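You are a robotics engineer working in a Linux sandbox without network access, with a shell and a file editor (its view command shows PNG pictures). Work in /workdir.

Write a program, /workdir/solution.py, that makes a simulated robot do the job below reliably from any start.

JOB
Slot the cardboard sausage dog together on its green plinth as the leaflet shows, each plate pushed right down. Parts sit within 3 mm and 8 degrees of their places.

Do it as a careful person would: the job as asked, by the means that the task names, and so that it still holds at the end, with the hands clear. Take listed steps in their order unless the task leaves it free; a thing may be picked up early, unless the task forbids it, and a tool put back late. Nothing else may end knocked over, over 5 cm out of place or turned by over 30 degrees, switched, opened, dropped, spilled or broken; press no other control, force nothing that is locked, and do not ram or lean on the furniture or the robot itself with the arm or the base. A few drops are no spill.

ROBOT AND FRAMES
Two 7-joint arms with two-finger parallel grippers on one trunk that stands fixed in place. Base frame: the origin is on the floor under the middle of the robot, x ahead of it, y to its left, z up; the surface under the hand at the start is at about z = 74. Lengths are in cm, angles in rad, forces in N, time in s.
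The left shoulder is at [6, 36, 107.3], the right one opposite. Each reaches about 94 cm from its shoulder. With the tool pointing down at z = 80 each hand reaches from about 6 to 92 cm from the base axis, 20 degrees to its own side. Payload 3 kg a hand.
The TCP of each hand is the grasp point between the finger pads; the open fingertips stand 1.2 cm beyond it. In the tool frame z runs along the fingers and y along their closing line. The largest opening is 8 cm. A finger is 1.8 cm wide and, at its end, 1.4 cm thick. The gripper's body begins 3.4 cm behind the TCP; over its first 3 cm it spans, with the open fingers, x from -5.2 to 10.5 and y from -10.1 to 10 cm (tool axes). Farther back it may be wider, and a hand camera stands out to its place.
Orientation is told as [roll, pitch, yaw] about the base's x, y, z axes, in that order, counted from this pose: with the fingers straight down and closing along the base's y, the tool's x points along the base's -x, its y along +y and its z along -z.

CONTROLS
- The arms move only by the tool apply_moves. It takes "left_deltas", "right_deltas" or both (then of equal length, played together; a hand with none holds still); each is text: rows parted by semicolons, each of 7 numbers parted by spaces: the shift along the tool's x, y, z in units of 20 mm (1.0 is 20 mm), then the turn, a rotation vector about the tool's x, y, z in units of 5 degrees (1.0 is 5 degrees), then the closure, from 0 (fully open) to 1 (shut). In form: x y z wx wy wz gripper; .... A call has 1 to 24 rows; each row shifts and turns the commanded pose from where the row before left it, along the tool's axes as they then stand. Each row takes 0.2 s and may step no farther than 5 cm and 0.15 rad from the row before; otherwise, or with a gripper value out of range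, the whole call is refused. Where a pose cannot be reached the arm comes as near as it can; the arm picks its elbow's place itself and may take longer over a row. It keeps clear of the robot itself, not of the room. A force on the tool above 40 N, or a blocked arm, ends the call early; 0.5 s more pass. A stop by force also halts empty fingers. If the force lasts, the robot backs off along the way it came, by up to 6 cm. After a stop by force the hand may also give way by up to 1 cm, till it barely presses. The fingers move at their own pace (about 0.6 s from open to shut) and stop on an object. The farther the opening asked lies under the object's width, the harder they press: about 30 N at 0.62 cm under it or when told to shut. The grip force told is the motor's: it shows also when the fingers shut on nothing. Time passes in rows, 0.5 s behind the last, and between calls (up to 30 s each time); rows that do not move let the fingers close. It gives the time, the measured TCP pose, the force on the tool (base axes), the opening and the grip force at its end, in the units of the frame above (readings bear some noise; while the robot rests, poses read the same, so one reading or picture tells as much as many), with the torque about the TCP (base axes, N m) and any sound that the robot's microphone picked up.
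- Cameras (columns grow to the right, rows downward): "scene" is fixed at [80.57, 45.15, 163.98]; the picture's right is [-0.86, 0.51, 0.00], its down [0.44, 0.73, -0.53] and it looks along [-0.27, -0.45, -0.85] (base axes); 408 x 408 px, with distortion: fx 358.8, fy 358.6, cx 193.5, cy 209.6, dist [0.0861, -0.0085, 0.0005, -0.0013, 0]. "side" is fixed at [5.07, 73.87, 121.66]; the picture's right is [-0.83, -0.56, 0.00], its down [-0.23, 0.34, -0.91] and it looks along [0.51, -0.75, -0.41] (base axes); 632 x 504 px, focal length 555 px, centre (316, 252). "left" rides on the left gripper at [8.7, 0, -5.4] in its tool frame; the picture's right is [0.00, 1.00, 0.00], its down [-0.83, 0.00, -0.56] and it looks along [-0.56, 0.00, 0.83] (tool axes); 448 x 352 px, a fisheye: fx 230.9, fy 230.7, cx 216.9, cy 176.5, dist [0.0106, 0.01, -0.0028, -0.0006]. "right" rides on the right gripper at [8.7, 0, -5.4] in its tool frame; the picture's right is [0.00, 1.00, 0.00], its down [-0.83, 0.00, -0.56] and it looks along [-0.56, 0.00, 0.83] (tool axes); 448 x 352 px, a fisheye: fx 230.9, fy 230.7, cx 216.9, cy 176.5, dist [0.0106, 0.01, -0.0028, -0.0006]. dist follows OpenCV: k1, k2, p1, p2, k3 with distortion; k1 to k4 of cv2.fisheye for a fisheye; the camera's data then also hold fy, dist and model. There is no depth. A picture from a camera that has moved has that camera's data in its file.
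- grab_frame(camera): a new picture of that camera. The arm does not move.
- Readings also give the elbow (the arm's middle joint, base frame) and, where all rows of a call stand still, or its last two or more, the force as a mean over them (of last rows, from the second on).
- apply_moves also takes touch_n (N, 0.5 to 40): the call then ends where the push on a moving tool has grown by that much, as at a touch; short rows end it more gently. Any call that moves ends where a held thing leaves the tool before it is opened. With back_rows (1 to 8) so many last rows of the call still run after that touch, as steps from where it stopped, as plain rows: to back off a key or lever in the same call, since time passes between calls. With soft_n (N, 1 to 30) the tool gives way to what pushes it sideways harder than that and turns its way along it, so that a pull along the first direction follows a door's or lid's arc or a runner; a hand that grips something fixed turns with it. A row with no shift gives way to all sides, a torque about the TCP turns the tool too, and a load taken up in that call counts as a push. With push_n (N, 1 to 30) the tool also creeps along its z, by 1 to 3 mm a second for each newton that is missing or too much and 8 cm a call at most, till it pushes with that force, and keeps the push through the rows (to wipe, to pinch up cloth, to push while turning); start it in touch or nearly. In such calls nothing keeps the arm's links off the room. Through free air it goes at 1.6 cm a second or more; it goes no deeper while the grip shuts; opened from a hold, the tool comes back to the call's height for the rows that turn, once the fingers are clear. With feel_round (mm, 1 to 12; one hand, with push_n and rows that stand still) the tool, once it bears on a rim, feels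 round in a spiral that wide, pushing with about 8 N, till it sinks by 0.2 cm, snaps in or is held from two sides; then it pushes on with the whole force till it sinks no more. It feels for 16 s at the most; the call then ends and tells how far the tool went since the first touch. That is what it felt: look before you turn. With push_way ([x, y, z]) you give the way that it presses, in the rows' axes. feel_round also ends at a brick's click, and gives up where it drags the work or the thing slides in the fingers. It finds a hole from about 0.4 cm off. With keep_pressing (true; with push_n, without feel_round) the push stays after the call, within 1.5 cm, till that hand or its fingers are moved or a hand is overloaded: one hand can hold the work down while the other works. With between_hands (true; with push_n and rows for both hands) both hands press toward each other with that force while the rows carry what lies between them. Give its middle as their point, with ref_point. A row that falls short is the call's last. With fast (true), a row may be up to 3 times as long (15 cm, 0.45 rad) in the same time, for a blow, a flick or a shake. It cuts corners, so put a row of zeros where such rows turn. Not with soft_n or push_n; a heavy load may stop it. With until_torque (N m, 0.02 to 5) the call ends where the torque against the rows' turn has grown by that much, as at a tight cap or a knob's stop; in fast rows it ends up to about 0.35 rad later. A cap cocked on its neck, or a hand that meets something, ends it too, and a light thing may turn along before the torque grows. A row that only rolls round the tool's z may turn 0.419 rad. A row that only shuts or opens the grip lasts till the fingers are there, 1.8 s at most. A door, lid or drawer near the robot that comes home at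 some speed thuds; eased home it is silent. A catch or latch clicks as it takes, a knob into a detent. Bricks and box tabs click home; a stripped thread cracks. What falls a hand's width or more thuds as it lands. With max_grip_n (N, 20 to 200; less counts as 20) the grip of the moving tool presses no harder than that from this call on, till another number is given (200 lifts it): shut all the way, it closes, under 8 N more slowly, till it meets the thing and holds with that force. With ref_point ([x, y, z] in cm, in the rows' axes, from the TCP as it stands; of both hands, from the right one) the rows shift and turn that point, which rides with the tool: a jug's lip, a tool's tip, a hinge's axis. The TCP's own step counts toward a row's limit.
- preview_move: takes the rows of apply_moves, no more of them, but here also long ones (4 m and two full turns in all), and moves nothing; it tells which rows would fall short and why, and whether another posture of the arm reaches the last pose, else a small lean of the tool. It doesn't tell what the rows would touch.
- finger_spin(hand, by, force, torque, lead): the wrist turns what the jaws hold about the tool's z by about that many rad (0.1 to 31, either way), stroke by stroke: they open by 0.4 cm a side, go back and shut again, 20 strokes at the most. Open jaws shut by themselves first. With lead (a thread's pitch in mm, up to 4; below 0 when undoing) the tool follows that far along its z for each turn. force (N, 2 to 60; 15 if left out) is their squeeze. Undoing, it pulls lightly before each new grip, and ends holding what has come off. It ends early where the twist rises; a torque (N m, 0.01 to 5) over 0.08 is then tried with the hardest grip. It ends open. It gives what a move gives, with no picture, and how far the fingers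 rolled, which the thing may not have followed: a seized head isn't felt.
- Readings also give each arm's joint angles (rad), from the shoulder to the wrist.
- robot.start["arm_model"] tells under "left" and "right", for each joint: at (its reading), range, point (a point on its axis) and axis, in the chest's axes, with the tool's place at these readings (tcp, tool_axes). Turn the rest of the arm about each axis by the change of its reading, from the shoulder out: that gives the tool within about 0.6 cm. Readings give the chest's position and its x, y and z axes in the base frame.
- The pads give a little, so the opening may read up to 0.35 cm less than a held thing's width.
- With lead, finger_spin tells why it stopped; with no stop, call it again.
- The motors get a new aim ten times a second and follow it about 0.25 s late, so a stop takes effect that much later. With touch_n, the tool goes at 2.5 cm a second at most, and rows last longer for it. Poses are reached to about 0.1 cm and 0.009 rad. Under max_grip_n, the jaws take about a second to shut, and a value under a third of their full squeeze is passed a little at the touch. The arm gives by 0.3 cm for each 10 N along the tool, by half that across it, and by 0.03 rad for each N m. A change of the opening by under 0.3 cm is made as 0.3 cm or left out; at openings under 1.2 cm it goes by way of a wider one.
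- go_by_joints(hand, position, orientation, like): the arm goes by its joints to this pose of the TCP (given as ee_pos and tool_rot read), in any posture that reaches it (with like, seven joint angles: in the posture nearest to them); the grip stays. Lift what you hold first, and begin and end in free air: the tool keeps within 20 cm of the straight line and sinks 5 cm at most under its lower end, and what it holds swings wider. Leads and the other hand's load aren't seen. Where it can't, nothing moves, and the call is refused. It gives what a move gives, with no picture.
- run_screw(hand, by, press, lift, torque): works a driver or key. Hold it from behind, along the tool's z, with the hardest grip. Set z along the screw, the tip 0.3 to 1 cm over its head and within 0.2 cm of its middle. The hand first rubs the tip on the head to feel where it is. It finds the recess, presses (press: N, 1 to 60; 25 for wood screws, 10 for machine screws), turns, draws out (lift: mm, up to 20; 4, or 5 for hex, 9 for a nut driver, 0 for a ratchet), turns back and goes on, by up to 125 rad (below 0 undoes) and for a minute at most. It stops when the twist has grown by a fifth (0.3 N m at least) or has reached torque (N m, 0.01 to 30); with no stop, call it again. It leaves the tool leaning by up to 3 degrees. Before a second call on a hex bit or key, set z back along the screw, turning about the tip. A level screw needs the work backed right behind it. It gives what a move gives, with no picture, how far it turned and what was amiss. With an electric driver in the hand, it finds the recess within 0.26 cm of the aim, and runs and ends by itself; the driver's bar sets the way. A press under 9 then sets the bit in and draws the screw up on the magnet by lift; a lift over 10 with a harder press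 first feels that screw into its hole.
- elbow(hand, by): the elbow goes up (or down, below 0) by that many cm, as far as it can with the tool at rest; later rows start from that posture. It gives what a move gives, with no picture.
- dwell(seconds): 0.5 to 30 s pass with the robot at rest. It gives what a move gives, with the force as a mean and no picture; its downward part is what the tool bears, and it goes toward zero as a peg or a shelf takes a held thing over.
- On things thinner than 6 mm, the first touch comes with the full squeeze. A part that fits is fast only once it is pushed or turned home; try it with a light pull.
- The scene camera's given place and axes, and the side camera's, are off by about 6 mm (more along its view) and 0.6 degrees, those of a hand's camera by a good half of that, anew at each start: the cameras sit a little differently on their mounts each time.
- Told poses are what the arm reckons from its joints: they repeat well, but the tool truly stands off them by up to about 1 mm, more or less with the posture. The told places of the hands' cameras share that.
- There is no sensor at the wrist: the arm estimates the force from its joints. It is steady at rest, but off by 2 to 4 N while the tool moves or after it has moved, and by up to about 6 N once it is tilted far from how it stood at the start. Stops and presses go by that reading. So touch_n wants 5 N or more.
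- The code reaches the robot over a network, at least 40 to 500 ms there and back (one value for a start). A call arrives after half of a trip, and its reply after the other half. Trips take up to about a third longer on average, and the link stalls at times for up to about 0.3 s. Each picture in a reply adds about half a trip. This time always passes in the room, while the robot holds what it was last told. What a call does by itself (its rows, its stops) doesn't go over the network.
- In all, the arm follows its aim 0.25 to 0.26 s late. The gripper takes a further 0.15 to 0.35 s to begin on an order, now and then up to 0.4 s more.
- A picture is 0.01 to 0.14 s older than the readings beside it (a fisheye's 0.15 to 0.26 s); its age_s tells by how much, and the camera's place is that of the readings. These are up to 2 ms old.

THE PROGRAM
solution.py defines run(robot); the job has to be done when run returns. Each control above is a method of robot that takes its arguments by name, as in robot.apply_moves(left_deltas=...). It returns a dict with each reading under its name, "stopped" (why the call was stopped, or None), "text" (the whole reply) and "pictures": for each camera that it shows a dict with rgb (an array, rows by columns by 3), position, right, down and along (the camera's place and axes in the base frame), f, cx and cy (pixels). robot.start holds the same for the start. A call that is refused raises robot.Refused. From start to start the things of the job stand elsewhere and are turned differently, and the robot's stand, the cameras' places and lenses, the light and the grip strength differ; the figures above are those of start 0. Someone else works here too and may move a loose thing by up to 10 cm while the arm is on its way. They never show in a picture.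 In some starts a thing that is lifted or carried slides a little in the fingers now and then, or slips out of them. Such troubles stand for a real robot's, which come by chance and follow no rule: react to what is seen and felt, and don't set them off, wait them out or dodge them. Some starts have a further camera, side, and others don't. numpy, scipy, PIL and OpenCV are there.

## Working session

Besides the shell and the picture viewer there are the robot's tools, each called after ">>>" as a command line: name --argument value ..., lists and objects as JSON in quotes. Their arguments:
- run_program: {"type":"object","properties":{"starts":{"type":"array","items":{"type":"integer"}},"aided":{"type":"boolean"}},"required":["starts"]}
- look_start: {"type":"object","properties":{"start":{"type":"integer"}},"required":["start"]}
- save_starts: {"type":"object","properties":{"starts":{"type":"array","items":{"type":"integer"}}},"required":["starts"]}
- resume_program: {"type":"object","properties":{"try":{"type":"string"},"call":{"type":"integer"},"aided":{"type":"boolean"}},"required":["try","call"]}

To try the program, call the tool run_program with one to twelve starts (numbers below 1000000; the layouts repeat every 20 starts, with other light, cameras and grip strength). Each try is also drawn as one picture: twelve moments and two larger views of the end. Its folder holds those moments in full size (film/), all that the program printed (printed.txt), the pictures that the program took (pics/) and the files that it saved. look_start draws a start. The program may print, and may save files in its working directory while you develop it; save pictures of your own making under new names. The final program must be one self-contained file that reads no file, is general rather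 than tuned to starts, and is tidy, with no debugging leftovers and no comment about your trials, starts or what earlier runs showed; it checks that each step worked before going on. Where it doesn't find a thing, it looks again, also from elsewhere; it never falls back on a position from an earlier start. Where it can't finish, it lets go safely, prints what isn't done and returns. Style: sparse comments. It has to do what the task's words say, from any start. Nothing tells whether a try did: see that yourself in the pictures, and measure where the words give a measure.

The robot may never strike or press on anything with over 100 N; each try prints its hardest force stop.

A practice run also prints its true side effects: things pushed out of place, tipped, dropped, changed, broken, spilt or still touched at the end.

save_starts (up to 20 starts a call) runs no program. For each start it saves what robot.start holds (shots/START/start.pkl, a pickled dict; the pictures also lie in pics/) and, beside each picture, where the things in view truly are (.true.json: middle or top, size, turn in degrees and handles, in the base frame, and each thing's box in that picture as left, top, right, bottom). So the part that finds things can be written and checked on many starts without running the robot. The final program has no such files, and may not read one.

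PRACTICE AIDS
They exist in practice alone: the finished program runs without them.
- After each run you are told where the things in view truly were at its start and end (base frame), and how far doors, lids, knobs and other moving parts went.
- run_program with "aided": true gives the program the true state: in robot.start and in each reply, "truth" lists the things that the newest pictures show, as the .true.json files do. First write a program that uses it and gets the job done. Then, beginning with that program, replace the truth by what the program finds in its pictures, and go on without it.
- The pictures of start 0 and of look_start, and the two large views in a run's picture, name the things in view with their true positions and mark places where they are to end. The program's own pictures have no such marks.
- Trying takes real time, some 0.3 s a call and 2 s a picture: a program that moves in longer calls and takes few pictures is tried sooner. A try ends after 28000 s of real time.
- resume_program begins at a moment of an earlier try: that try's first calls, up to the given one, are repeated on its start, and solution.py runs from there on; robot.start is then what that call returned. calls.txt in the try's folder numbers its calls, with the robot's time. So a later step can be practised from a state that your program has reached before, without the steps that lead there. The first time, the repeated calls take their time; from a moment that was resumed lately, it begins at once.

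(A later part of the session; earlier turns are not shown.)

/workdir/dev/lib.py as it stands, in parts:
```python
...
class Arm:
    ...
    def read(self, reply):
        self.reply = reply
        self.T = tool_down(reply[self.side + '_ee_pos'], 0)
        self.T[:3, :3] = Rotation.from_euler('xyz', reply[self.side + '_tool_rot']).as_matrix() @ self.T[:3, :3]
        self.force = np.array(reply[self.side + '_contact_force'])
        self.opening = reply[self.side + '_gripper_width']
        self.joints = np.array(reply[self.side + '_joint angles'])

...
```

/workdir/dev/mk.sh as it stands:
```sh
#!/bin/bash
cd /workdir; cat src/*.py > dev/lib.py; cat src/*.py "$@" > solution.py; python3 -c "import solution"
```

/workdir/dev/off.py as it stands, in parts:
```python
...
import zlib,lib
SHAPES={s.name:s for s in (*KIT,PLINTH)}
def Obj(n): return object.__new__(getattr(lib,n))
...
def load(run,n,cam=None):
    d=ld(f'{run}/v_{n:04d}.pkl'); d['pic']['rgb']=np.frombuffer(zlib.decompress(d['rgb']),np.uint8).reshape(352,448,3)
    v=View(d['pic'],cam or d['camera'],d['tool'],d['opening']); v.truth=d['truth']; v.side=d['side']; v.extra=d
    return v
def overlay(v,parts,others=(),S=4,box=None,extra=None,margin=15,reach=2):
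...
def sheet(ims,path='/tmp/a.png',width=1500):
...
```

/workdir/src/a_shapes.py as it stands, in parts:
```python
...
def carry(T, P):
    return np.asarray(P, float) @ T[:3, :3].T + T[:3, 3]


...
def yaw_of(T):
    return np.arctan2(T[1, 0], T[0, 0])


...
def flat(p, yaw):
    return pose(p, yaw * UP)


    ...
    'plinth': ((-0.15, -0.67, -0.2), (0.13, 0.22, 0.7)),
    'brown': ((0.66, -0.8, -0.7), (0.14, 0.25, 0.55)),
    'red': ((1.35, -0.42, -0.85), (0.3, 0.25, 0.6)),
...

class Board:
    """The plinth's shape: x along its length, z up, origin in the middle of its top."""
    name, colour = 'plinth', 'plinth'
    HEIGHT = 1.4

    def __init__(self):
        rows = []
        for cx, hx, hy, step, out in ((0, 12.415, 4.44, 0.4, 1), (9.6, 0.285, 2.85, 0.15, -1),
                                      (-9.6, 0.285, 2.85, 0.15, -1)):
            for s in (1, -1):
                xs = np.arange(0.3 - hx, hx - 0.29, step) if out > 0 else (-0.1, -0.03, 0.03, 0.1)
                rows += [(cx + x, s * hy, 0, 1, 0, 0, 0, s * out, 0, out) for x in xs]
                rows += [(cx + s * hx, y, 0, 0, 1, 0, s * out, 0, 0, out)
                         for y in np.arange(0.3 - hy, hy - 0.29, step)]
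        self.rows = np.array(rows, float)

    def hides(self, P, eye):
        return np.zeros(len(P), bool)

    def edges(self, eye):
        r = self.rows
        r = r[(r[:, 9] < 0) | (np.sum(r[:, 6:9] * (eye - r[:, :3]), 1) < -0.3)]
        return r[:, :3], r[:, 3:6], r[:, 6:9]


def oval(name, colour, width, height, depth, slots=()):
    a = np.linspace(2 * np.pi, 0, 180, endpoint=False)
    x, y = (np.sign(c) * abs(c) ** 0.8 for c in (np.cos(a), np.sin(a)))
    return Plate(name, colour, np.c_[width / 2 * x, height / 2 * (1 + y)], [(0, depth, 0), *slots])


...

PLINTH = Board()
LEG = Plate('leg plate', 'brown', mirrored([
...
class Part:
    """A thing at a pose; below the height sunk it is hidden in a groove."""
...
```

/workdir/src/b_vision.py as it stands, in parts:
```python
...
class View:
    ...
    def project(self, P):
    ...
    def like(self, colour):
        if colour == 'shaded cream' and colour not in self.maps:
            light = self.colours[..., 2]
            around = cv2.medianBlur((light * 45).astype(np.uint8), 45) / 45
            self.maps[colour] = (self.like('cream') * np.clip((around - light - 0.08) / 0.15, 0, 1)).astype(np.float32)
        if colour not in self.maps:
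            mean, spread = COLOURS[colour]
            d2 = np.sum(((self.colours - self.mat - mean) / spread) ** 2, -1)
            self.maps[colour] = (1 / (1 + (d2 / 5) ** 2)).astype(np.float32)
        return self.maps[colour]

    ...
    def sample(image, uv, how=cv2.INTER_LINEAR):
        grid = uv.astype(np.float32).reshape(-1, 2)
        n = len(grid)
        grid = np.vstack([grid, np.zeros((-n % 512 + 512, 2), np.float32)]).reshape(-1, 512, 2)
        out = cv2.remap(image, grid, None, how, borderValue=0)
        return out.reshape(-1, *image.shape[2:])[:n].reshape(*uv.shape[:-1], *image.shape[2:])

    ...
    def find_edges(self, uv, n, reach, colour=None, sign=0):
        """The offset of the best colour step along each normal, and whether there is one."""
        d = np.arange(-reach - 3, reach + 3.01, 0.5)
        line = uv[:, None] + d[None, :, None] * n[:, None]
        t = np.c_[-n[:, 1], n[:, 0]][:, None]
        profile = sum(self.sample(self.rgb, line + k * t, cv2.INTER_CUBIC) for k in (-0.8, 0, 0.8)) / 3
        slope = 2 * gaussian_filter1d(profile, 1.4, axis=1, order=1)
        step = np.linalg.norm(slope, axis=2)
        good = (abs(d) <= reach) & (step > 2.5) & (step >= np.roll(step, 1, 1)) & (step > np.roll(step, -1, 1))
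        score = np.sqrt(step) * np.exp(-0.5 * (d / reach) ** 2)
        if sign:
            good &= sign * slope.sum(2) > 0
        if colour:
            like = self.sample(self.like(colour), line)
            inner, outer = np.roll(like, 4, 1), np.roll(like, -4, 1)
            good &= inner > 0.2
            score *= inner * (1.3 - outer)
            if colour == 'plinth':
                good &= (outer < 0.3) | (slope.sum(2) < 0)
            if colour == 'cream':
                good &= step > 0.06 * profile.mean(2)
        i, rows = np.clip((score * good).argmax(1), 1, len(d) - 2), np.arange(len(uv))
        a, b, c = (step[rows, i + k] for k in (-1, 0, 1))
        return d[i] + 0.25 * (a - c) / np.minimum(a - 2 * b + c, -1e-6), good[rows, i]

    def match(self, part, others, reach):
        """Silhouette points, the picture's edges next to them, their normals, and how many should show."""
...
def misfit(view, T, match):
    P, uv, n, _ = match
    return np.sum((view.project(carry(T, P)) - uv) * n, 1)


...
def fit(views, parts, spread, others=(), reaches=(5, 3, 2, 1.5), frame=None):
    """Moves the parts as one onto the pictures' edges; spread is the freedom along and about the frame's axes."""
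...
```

View /tmp/a.png

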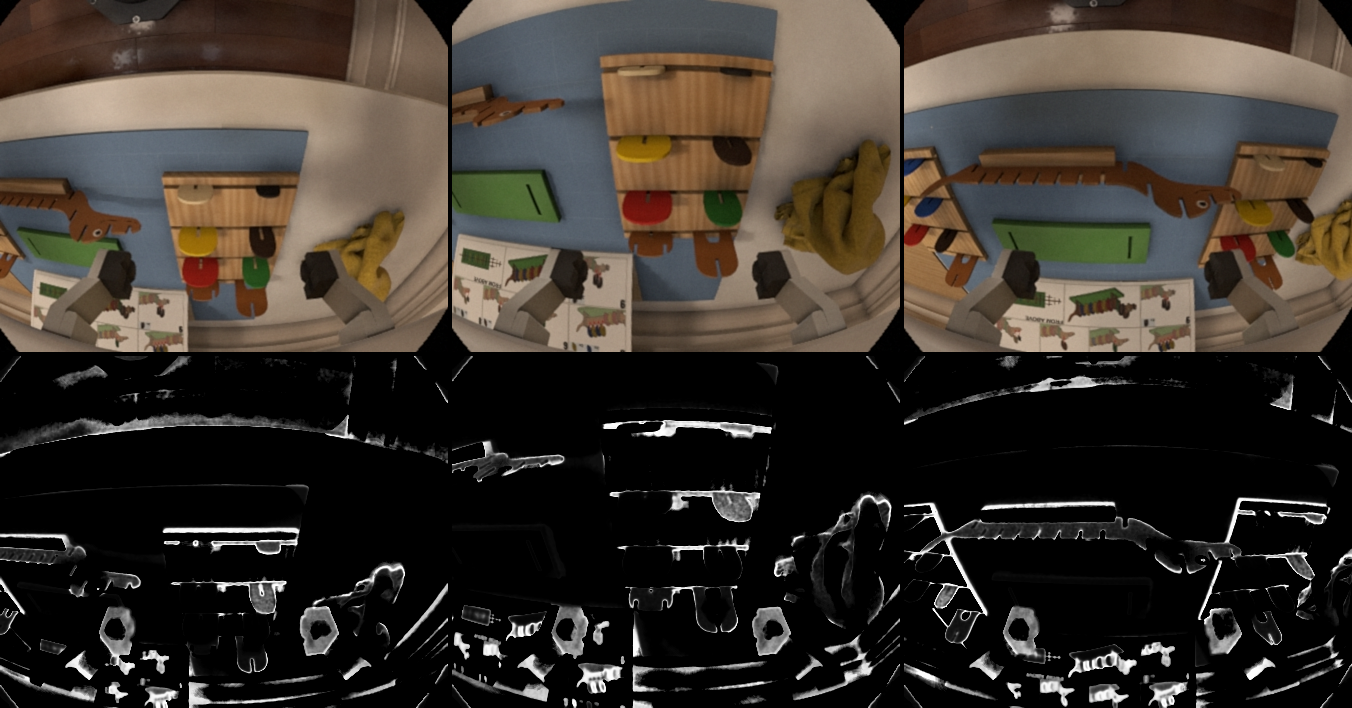

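```bash
cd /workdir && python3 - <<'E'
import re
p='src/a_shapes.py'; s=open(p).read()
a=s.index('class Board:'); b=s.index('def oval(')
s=s[:a]+'''class Board:
    """A block with grooves (x, half length, half width): x along its length, z up, origin in the middle of its top."""

    def __init__(self, name, colour, size, grooves):
        self.name, self.colour, self.size = name, colour, np.array(size)
        rows = []
        for cx, hx, hy, step, out in ((0, *self.size[:2] / 2, 0.4, 1), *((*g, 0.15, -1) for g in grooves)):
            for s in (1, -1):
                xs, ys = (np.arange(0.3 - h, h - 0.29, step) if h > 1 else (-0.1, -0.03, 0.03, 0.1) for h in (hx, hy))
                rows += [(cx + x, s * hy, 0, 1, 0, 0, 0, s * out, 0, out) for x in xs]
                if out > 0 or 2 * hx < size[0]:
                    rows += [(cx + s * hx, y, 0, 0, 1, 0, s * out, 0, 0, out) for y in ys]
        self.rows = np.array(rows, float)

    def hides(self, P, eye):
        return np.zeros(len(P), bool)

    def edges(self, eye):
        r = self.rows
        r = r[(r[:, 9] < 0) | (np.sum(r[:, 6:9] * (eye - r[:, :3]), 1) < -0.3)]
        return r[:, :3], r[:, 3:6], r[:, 6:9]


'''+s[b:]
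s=s.replace("PLINTH = Board()","PLINTH = Board('plinth', 'plinth', (24.83, 8.88, 1.4), [(9.6, 0.285, 2.85), (-9.6, 0.285, 2.85)])\nHOLDER = Board('holder', 'wood', (16.6, 3.9, 2.2), [(0, 8.3, 0.3)])")
s=s.replace("    'brown':","    'wood': ((0.5, -0.55, 0.0), (0.13, 0.22, 0.6)),\n    'brown':",1)
open(p,'w').write(s)
p='src/b_vision.py'; s=open(p).read()
s=s.replace("if colour == 'plinth':","if colour in ('plinth', 'wood'):")
a=s.index("        if colour == 'shaded cream' and"); b=s.index("        if colour not in self.maps:")
s=s[:a]+s[b:]
open(p,'w').write(s)
E
sed -i 's/SHAPES={s.name:s for s in (\*KIT,PLINTH)}/SHAPES={s.name:s for s in (*KIT,PLINTH,HOLDER)}/' dev/off.py dev/harness.py
dev/mk.sh; cat > /tmp/h.py <<'E'
import sys; sys.path.insert(0,'dev')
from off import *
vs=[load('runs/013_start0',n) for n in (140,144,155,157)]
h=Part(HOLDER,flat((49.2,.41,76.8),-np.pi/2))
for v in vs:
    P=carry(h.T,[(x,y,0) for x in np.arange(-7,7) for y in (-1.1,1.1)]); uv=v.project(P); k=v.sample(v.clear,uv)>.9
    c=v.sample(v.colours,uv)[k]-v.mat; print(c.mean(0),c.std(0))
print(fit(vs,[h],(.3,.3,.3,.001,.001,.02),(),(6,4,3,2,2)),h.p,np.degrees(yaw_of(h.T)))
for v in vs:
    P,uv,n,cnt=m=v.match(h,(),3); r=-misfit(v,h.T,m)*np.linalg.norm(carry(h.T,P)-v.eye,axis=1)/231
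    for name,k in (('end+',P[:,0]>8.29),('end-',P[:,0]<-8.29),('side+',P[:,1]>1.94),('side-',P[:,1]<-1.94),('g+',abs(P[:,1]-.3)<.001),('g-',abs(P[:,1]+.3)<.001)):
        if k.sum(): print(name,k.sum(),round(np.median(r[k]),3),end=' | ')
    print()
sheet([overlay(v,[h],S=3) for v in vs])
E
python3 /tmp/h.py
```

```text
[ 0.373 -0.465  0.248] [0.015 0.015 0.056]
[ 0.357 -0.479  0.274] [0.007 0.012 0.027]
[ 0.368 -0.467  0.271] [0.012 0.023 0.048]
[nan nan nan] [nan nan nan]
0.9983164983164983 [49.131  0.165 76.341] -90.17782128918711
end+ 9 0.043 | side- 41 -0.004 | g+ 107 0.008 | g- 107 0.003 | 
g+ 40 0.022 | g- 26 0.018 | 
end+ 9 -0.034 | side- 41 -0.003 | g+ 107 0.007 | g- 107 0.013 | 
/tmp/h.py:7: RuntimeWarning: Mean of empty slice.
  c=v.sample(v.colours,uv)[k]-v.mat; print(c.mean(0),c.std(0))
numpy/_core/_methods.py:136: RuntimeWarning: invalid value encountered in divide
  ret = um.true_divide(
numpy/_core/_methods.py:222: RuntimeWarning: Degrees of freedom <= 0 for slice
  ret = _var(a, axis=axis, dtype=dtype, out=out, ddof=ddof,
numpy/_core/_methods.py:180: RuntimeWarning: invalid value encountered in divide
  arrmean = um.true_divide(arrmean, div, out=arrmean,
numpy/_core/_methods.py:211: RuntimeWarning: invalid value encountered in divide
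  ret = um.true_divide(
Traceback (most recent call last):
  File "/tmp/h.py", line 14, in <module>
    sheet([overlay(v,[h],S=3) for v in vs])
           ~~~~~~~^^^^^^^^^^^
  File "/workdir/dev/off.py", line 28, in overlay
    a=np.vstack(al); box=(*np.maximum(a.min(0)-margin,0).astype(int),*(a.max(0)+margin).astype(int))
                                      ~~~~~^^^
ValueError: zero-size array to reduction operation minimum which has no identity
```

View /tmp/a.png

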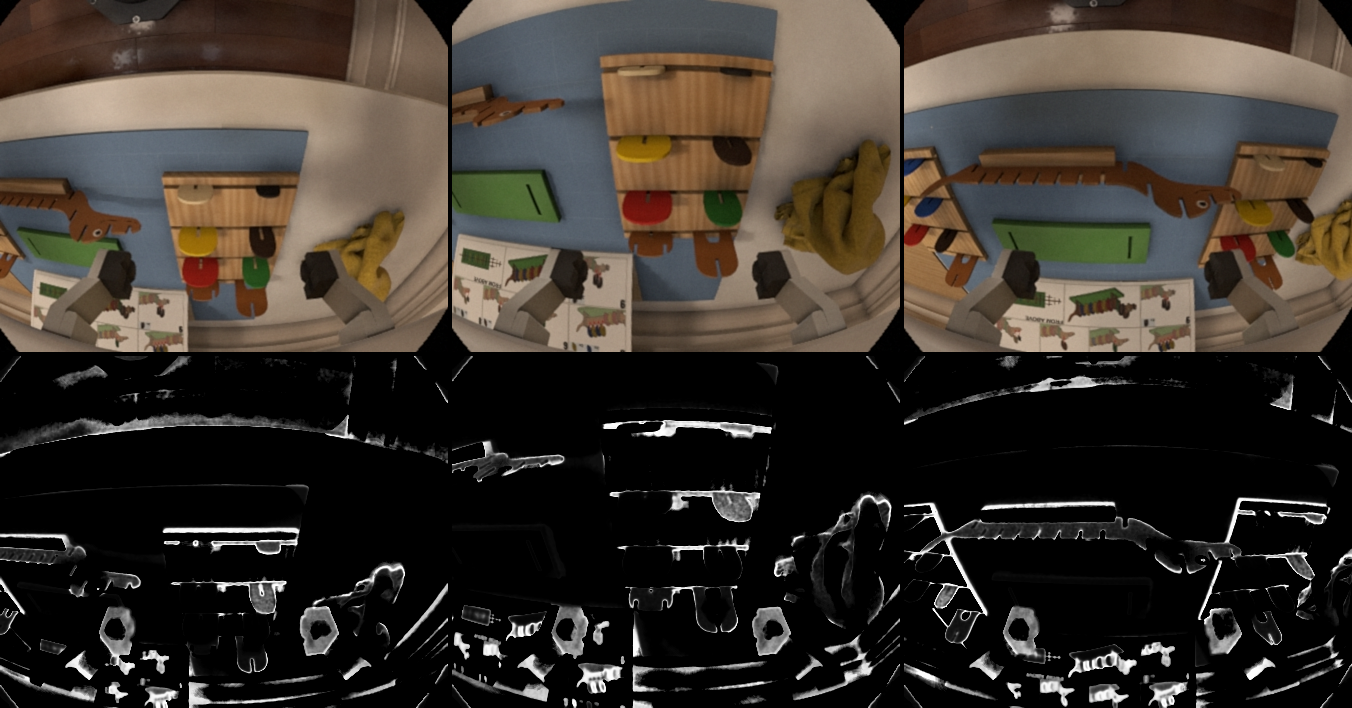

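```bash
cd /workdir && sed -i "s/(16.6, 3.9, 2.2), \[(0, 8.3, 0.3)\]/(17.1, 3.9, 1.75), [(0, 8.55, 0.29)]/; s/'wood': ((0.5, -0.55, 0.0)/'wood': ((0.37, -0.47, 0.2)/" src/a_shapes.py && dev/mk.sh && sed -i 's/(140,144,155,157)/(140,144,155)/; s/76.8/76.35/; s/8.29/8.54/g; s/P\[:,1\]-.3/P[:,1]-.29/; s/P\[:,1\]+.3/P[:,1]+.29/' /tmp/h.py && python3 /tmp/h.py
```

```text
[ 0.379 -0.477  0.235] [0.018 0.025 0.054]
[ 0.356 -0.473  0.269] [0.012 0.022 0.026]
[ 0.369 -0.468  0.26 ] [0.013 0.022 0.046]
0.9983844911147012 [49.131  0.405 76.34 ] -90.17393369868145
end+ 9 0.037 | side- 42 -0.002 | g+ 111 0.001 | g- 111 -0.004 | 
g+ 43 0.013 | g- 30 0.005 | 
end+ 9 -0.041 | side- 42 -0.003 | g+ 111 -0.001 | g- 111 0.003 | 
```

View /tmp/a.png

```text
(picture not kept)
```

```bash
cd /workdir && grep -n "HOLDER\|'wood'\|shaded" src/*.py | cut -c1-170; cat runs/013_start0/calls.txt | sed -n '100,125p' | cut -c1-200; cat dev/t_e.py | head -40
```

```text
src/a_shapes.py:69:    'wood': ((0.37, -0.47, 0.2), (0.13, 0.22, 0.6)),
src/a_shapes.py:139:            if self.colour == 'cream' and abs(eye[2]) > 3:  # only its shaded face stands out from the wood
src/a_shapes.py:185:HOLDER = Board('holder', 'wood', (17.1, 3.9, 1.75), [(0, 8.55, 0.29)])
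src/b_vision.py:115:            if colour in ('plinth', 'wood'):
src/c_find.py:70:    return 'shaded cream' if shape.colour == 'cream' else shape.colour
100 141.3 s apply_moves
101 145.7 s apply_moves
102 145.7 s grab_frame
103 148.8 s apply_moves
104 148.8 s grab_frame
105 150.9 s apply_moves
106 152.7 s apply_moves
107 153.5 s apply_moves
108 154.2 s apply_moves
109 155.0 s apply_moves
110 155.7 s apply_moves
111 156.5 s apply_moves
112 157.8 s apply_moves
113 163.2 s apply_moves
114 166.8 s apply_moves
115 166.8 s grab_frame
116 169.5 s apply_moves
117 169.6 s grab_frame
118 170.7 s apply_moves
119 171.6 s apply_moves
120 172.4 s apply_moves
121 173.1 s apply_moves
122 174.0 s apply_moves
123 174.7 s apply_moves
124 175.5 s apply_moves
125 176.2 s apply_moves

def run(robot):
    J=begin(robot); J.floor=74.6; arm=J.left
    ts0=robot.start['truth']
    pl=[t for t in ts0 if 'plinth' in t['name']][0]; J.floor=pl['foot_top_z'][0]
    def dev(sh,held):
        c=carry(arm.T@held,(0,sh.height/2,0)); t=min((t for t in PX.truth if t['name']==sh.name),key=lambda t:np.linalg.norm(t['centre']-c))
        d=(t['centre']-c)@arm.T[:3,:3]
        return '.' if np.linalg.norm(d)<.17 else f"(x{d[0]:.1f} z{d[2]:.1f} t{t['tilt']})"
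    try:
      for k in range(9):
        sh,off,dep=((LEG,0,3.6),(RED,1.3,3),(RED,0,3.4))[k%3]
        cur=sh.name
        t=max((t for t in ts0 if t['name']==sh.name),key=lambda t:t['centre'][1])
        arm.closure=.75
        J.view_from(arm,tool_down((*t['centre'][:2],J.floor+12),-np.pi/2),J.floor+12)
        t=max((t for t in PX.truth if t['name']==sh.name),key=lambda t:t['centre'][1])
        T=upright((*t['centre'][:2],J.floor+.4),np.radians(t['yaw']))
        if T[1,0]<0: T=T@FLIP
        HOLDS[sh]=(off,dep)
        g=T@grip_of(sh); J.go(arm,raised(g,2),g,stride=2); arm.set_opening(0); g=arm.aim
        held=inv(arm.T)@T; out=[]
        J.go(arm,*(raised(turned(g,.018*(-1)**k),.25*k) for k in range(4) for _ in range(3)),raised(g,1.5),raised(g,3)); out.append(dev(sh,held))
        far=tool_down((*pl['centre'][:2],g[2,3]+12),-1)
        for goals,rest in (((raised(g,12),far),0),((far,),14),((raised(g,12),),0),((far,),0),((raised(g,12),raised(g,3)),0)):
            J.go(arm,*goals,stride=4.5,rest=rest); out.append(dev(sh,held))
        arm.look(); out.append(dev(sh,held)); note(cur,off,round(PX.t),' '.join(out))
        arm.move(g,stride=.5,touch_n=8); arm.set_opening(1.5); J.go(arm,raised(arm.aim,5))
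    except Trouble as e:
        note(out,str(e)[:150]); arm.look(); note([(t['centre'],t['tilt']) for t in PX.truth if t['name']==cur])
```

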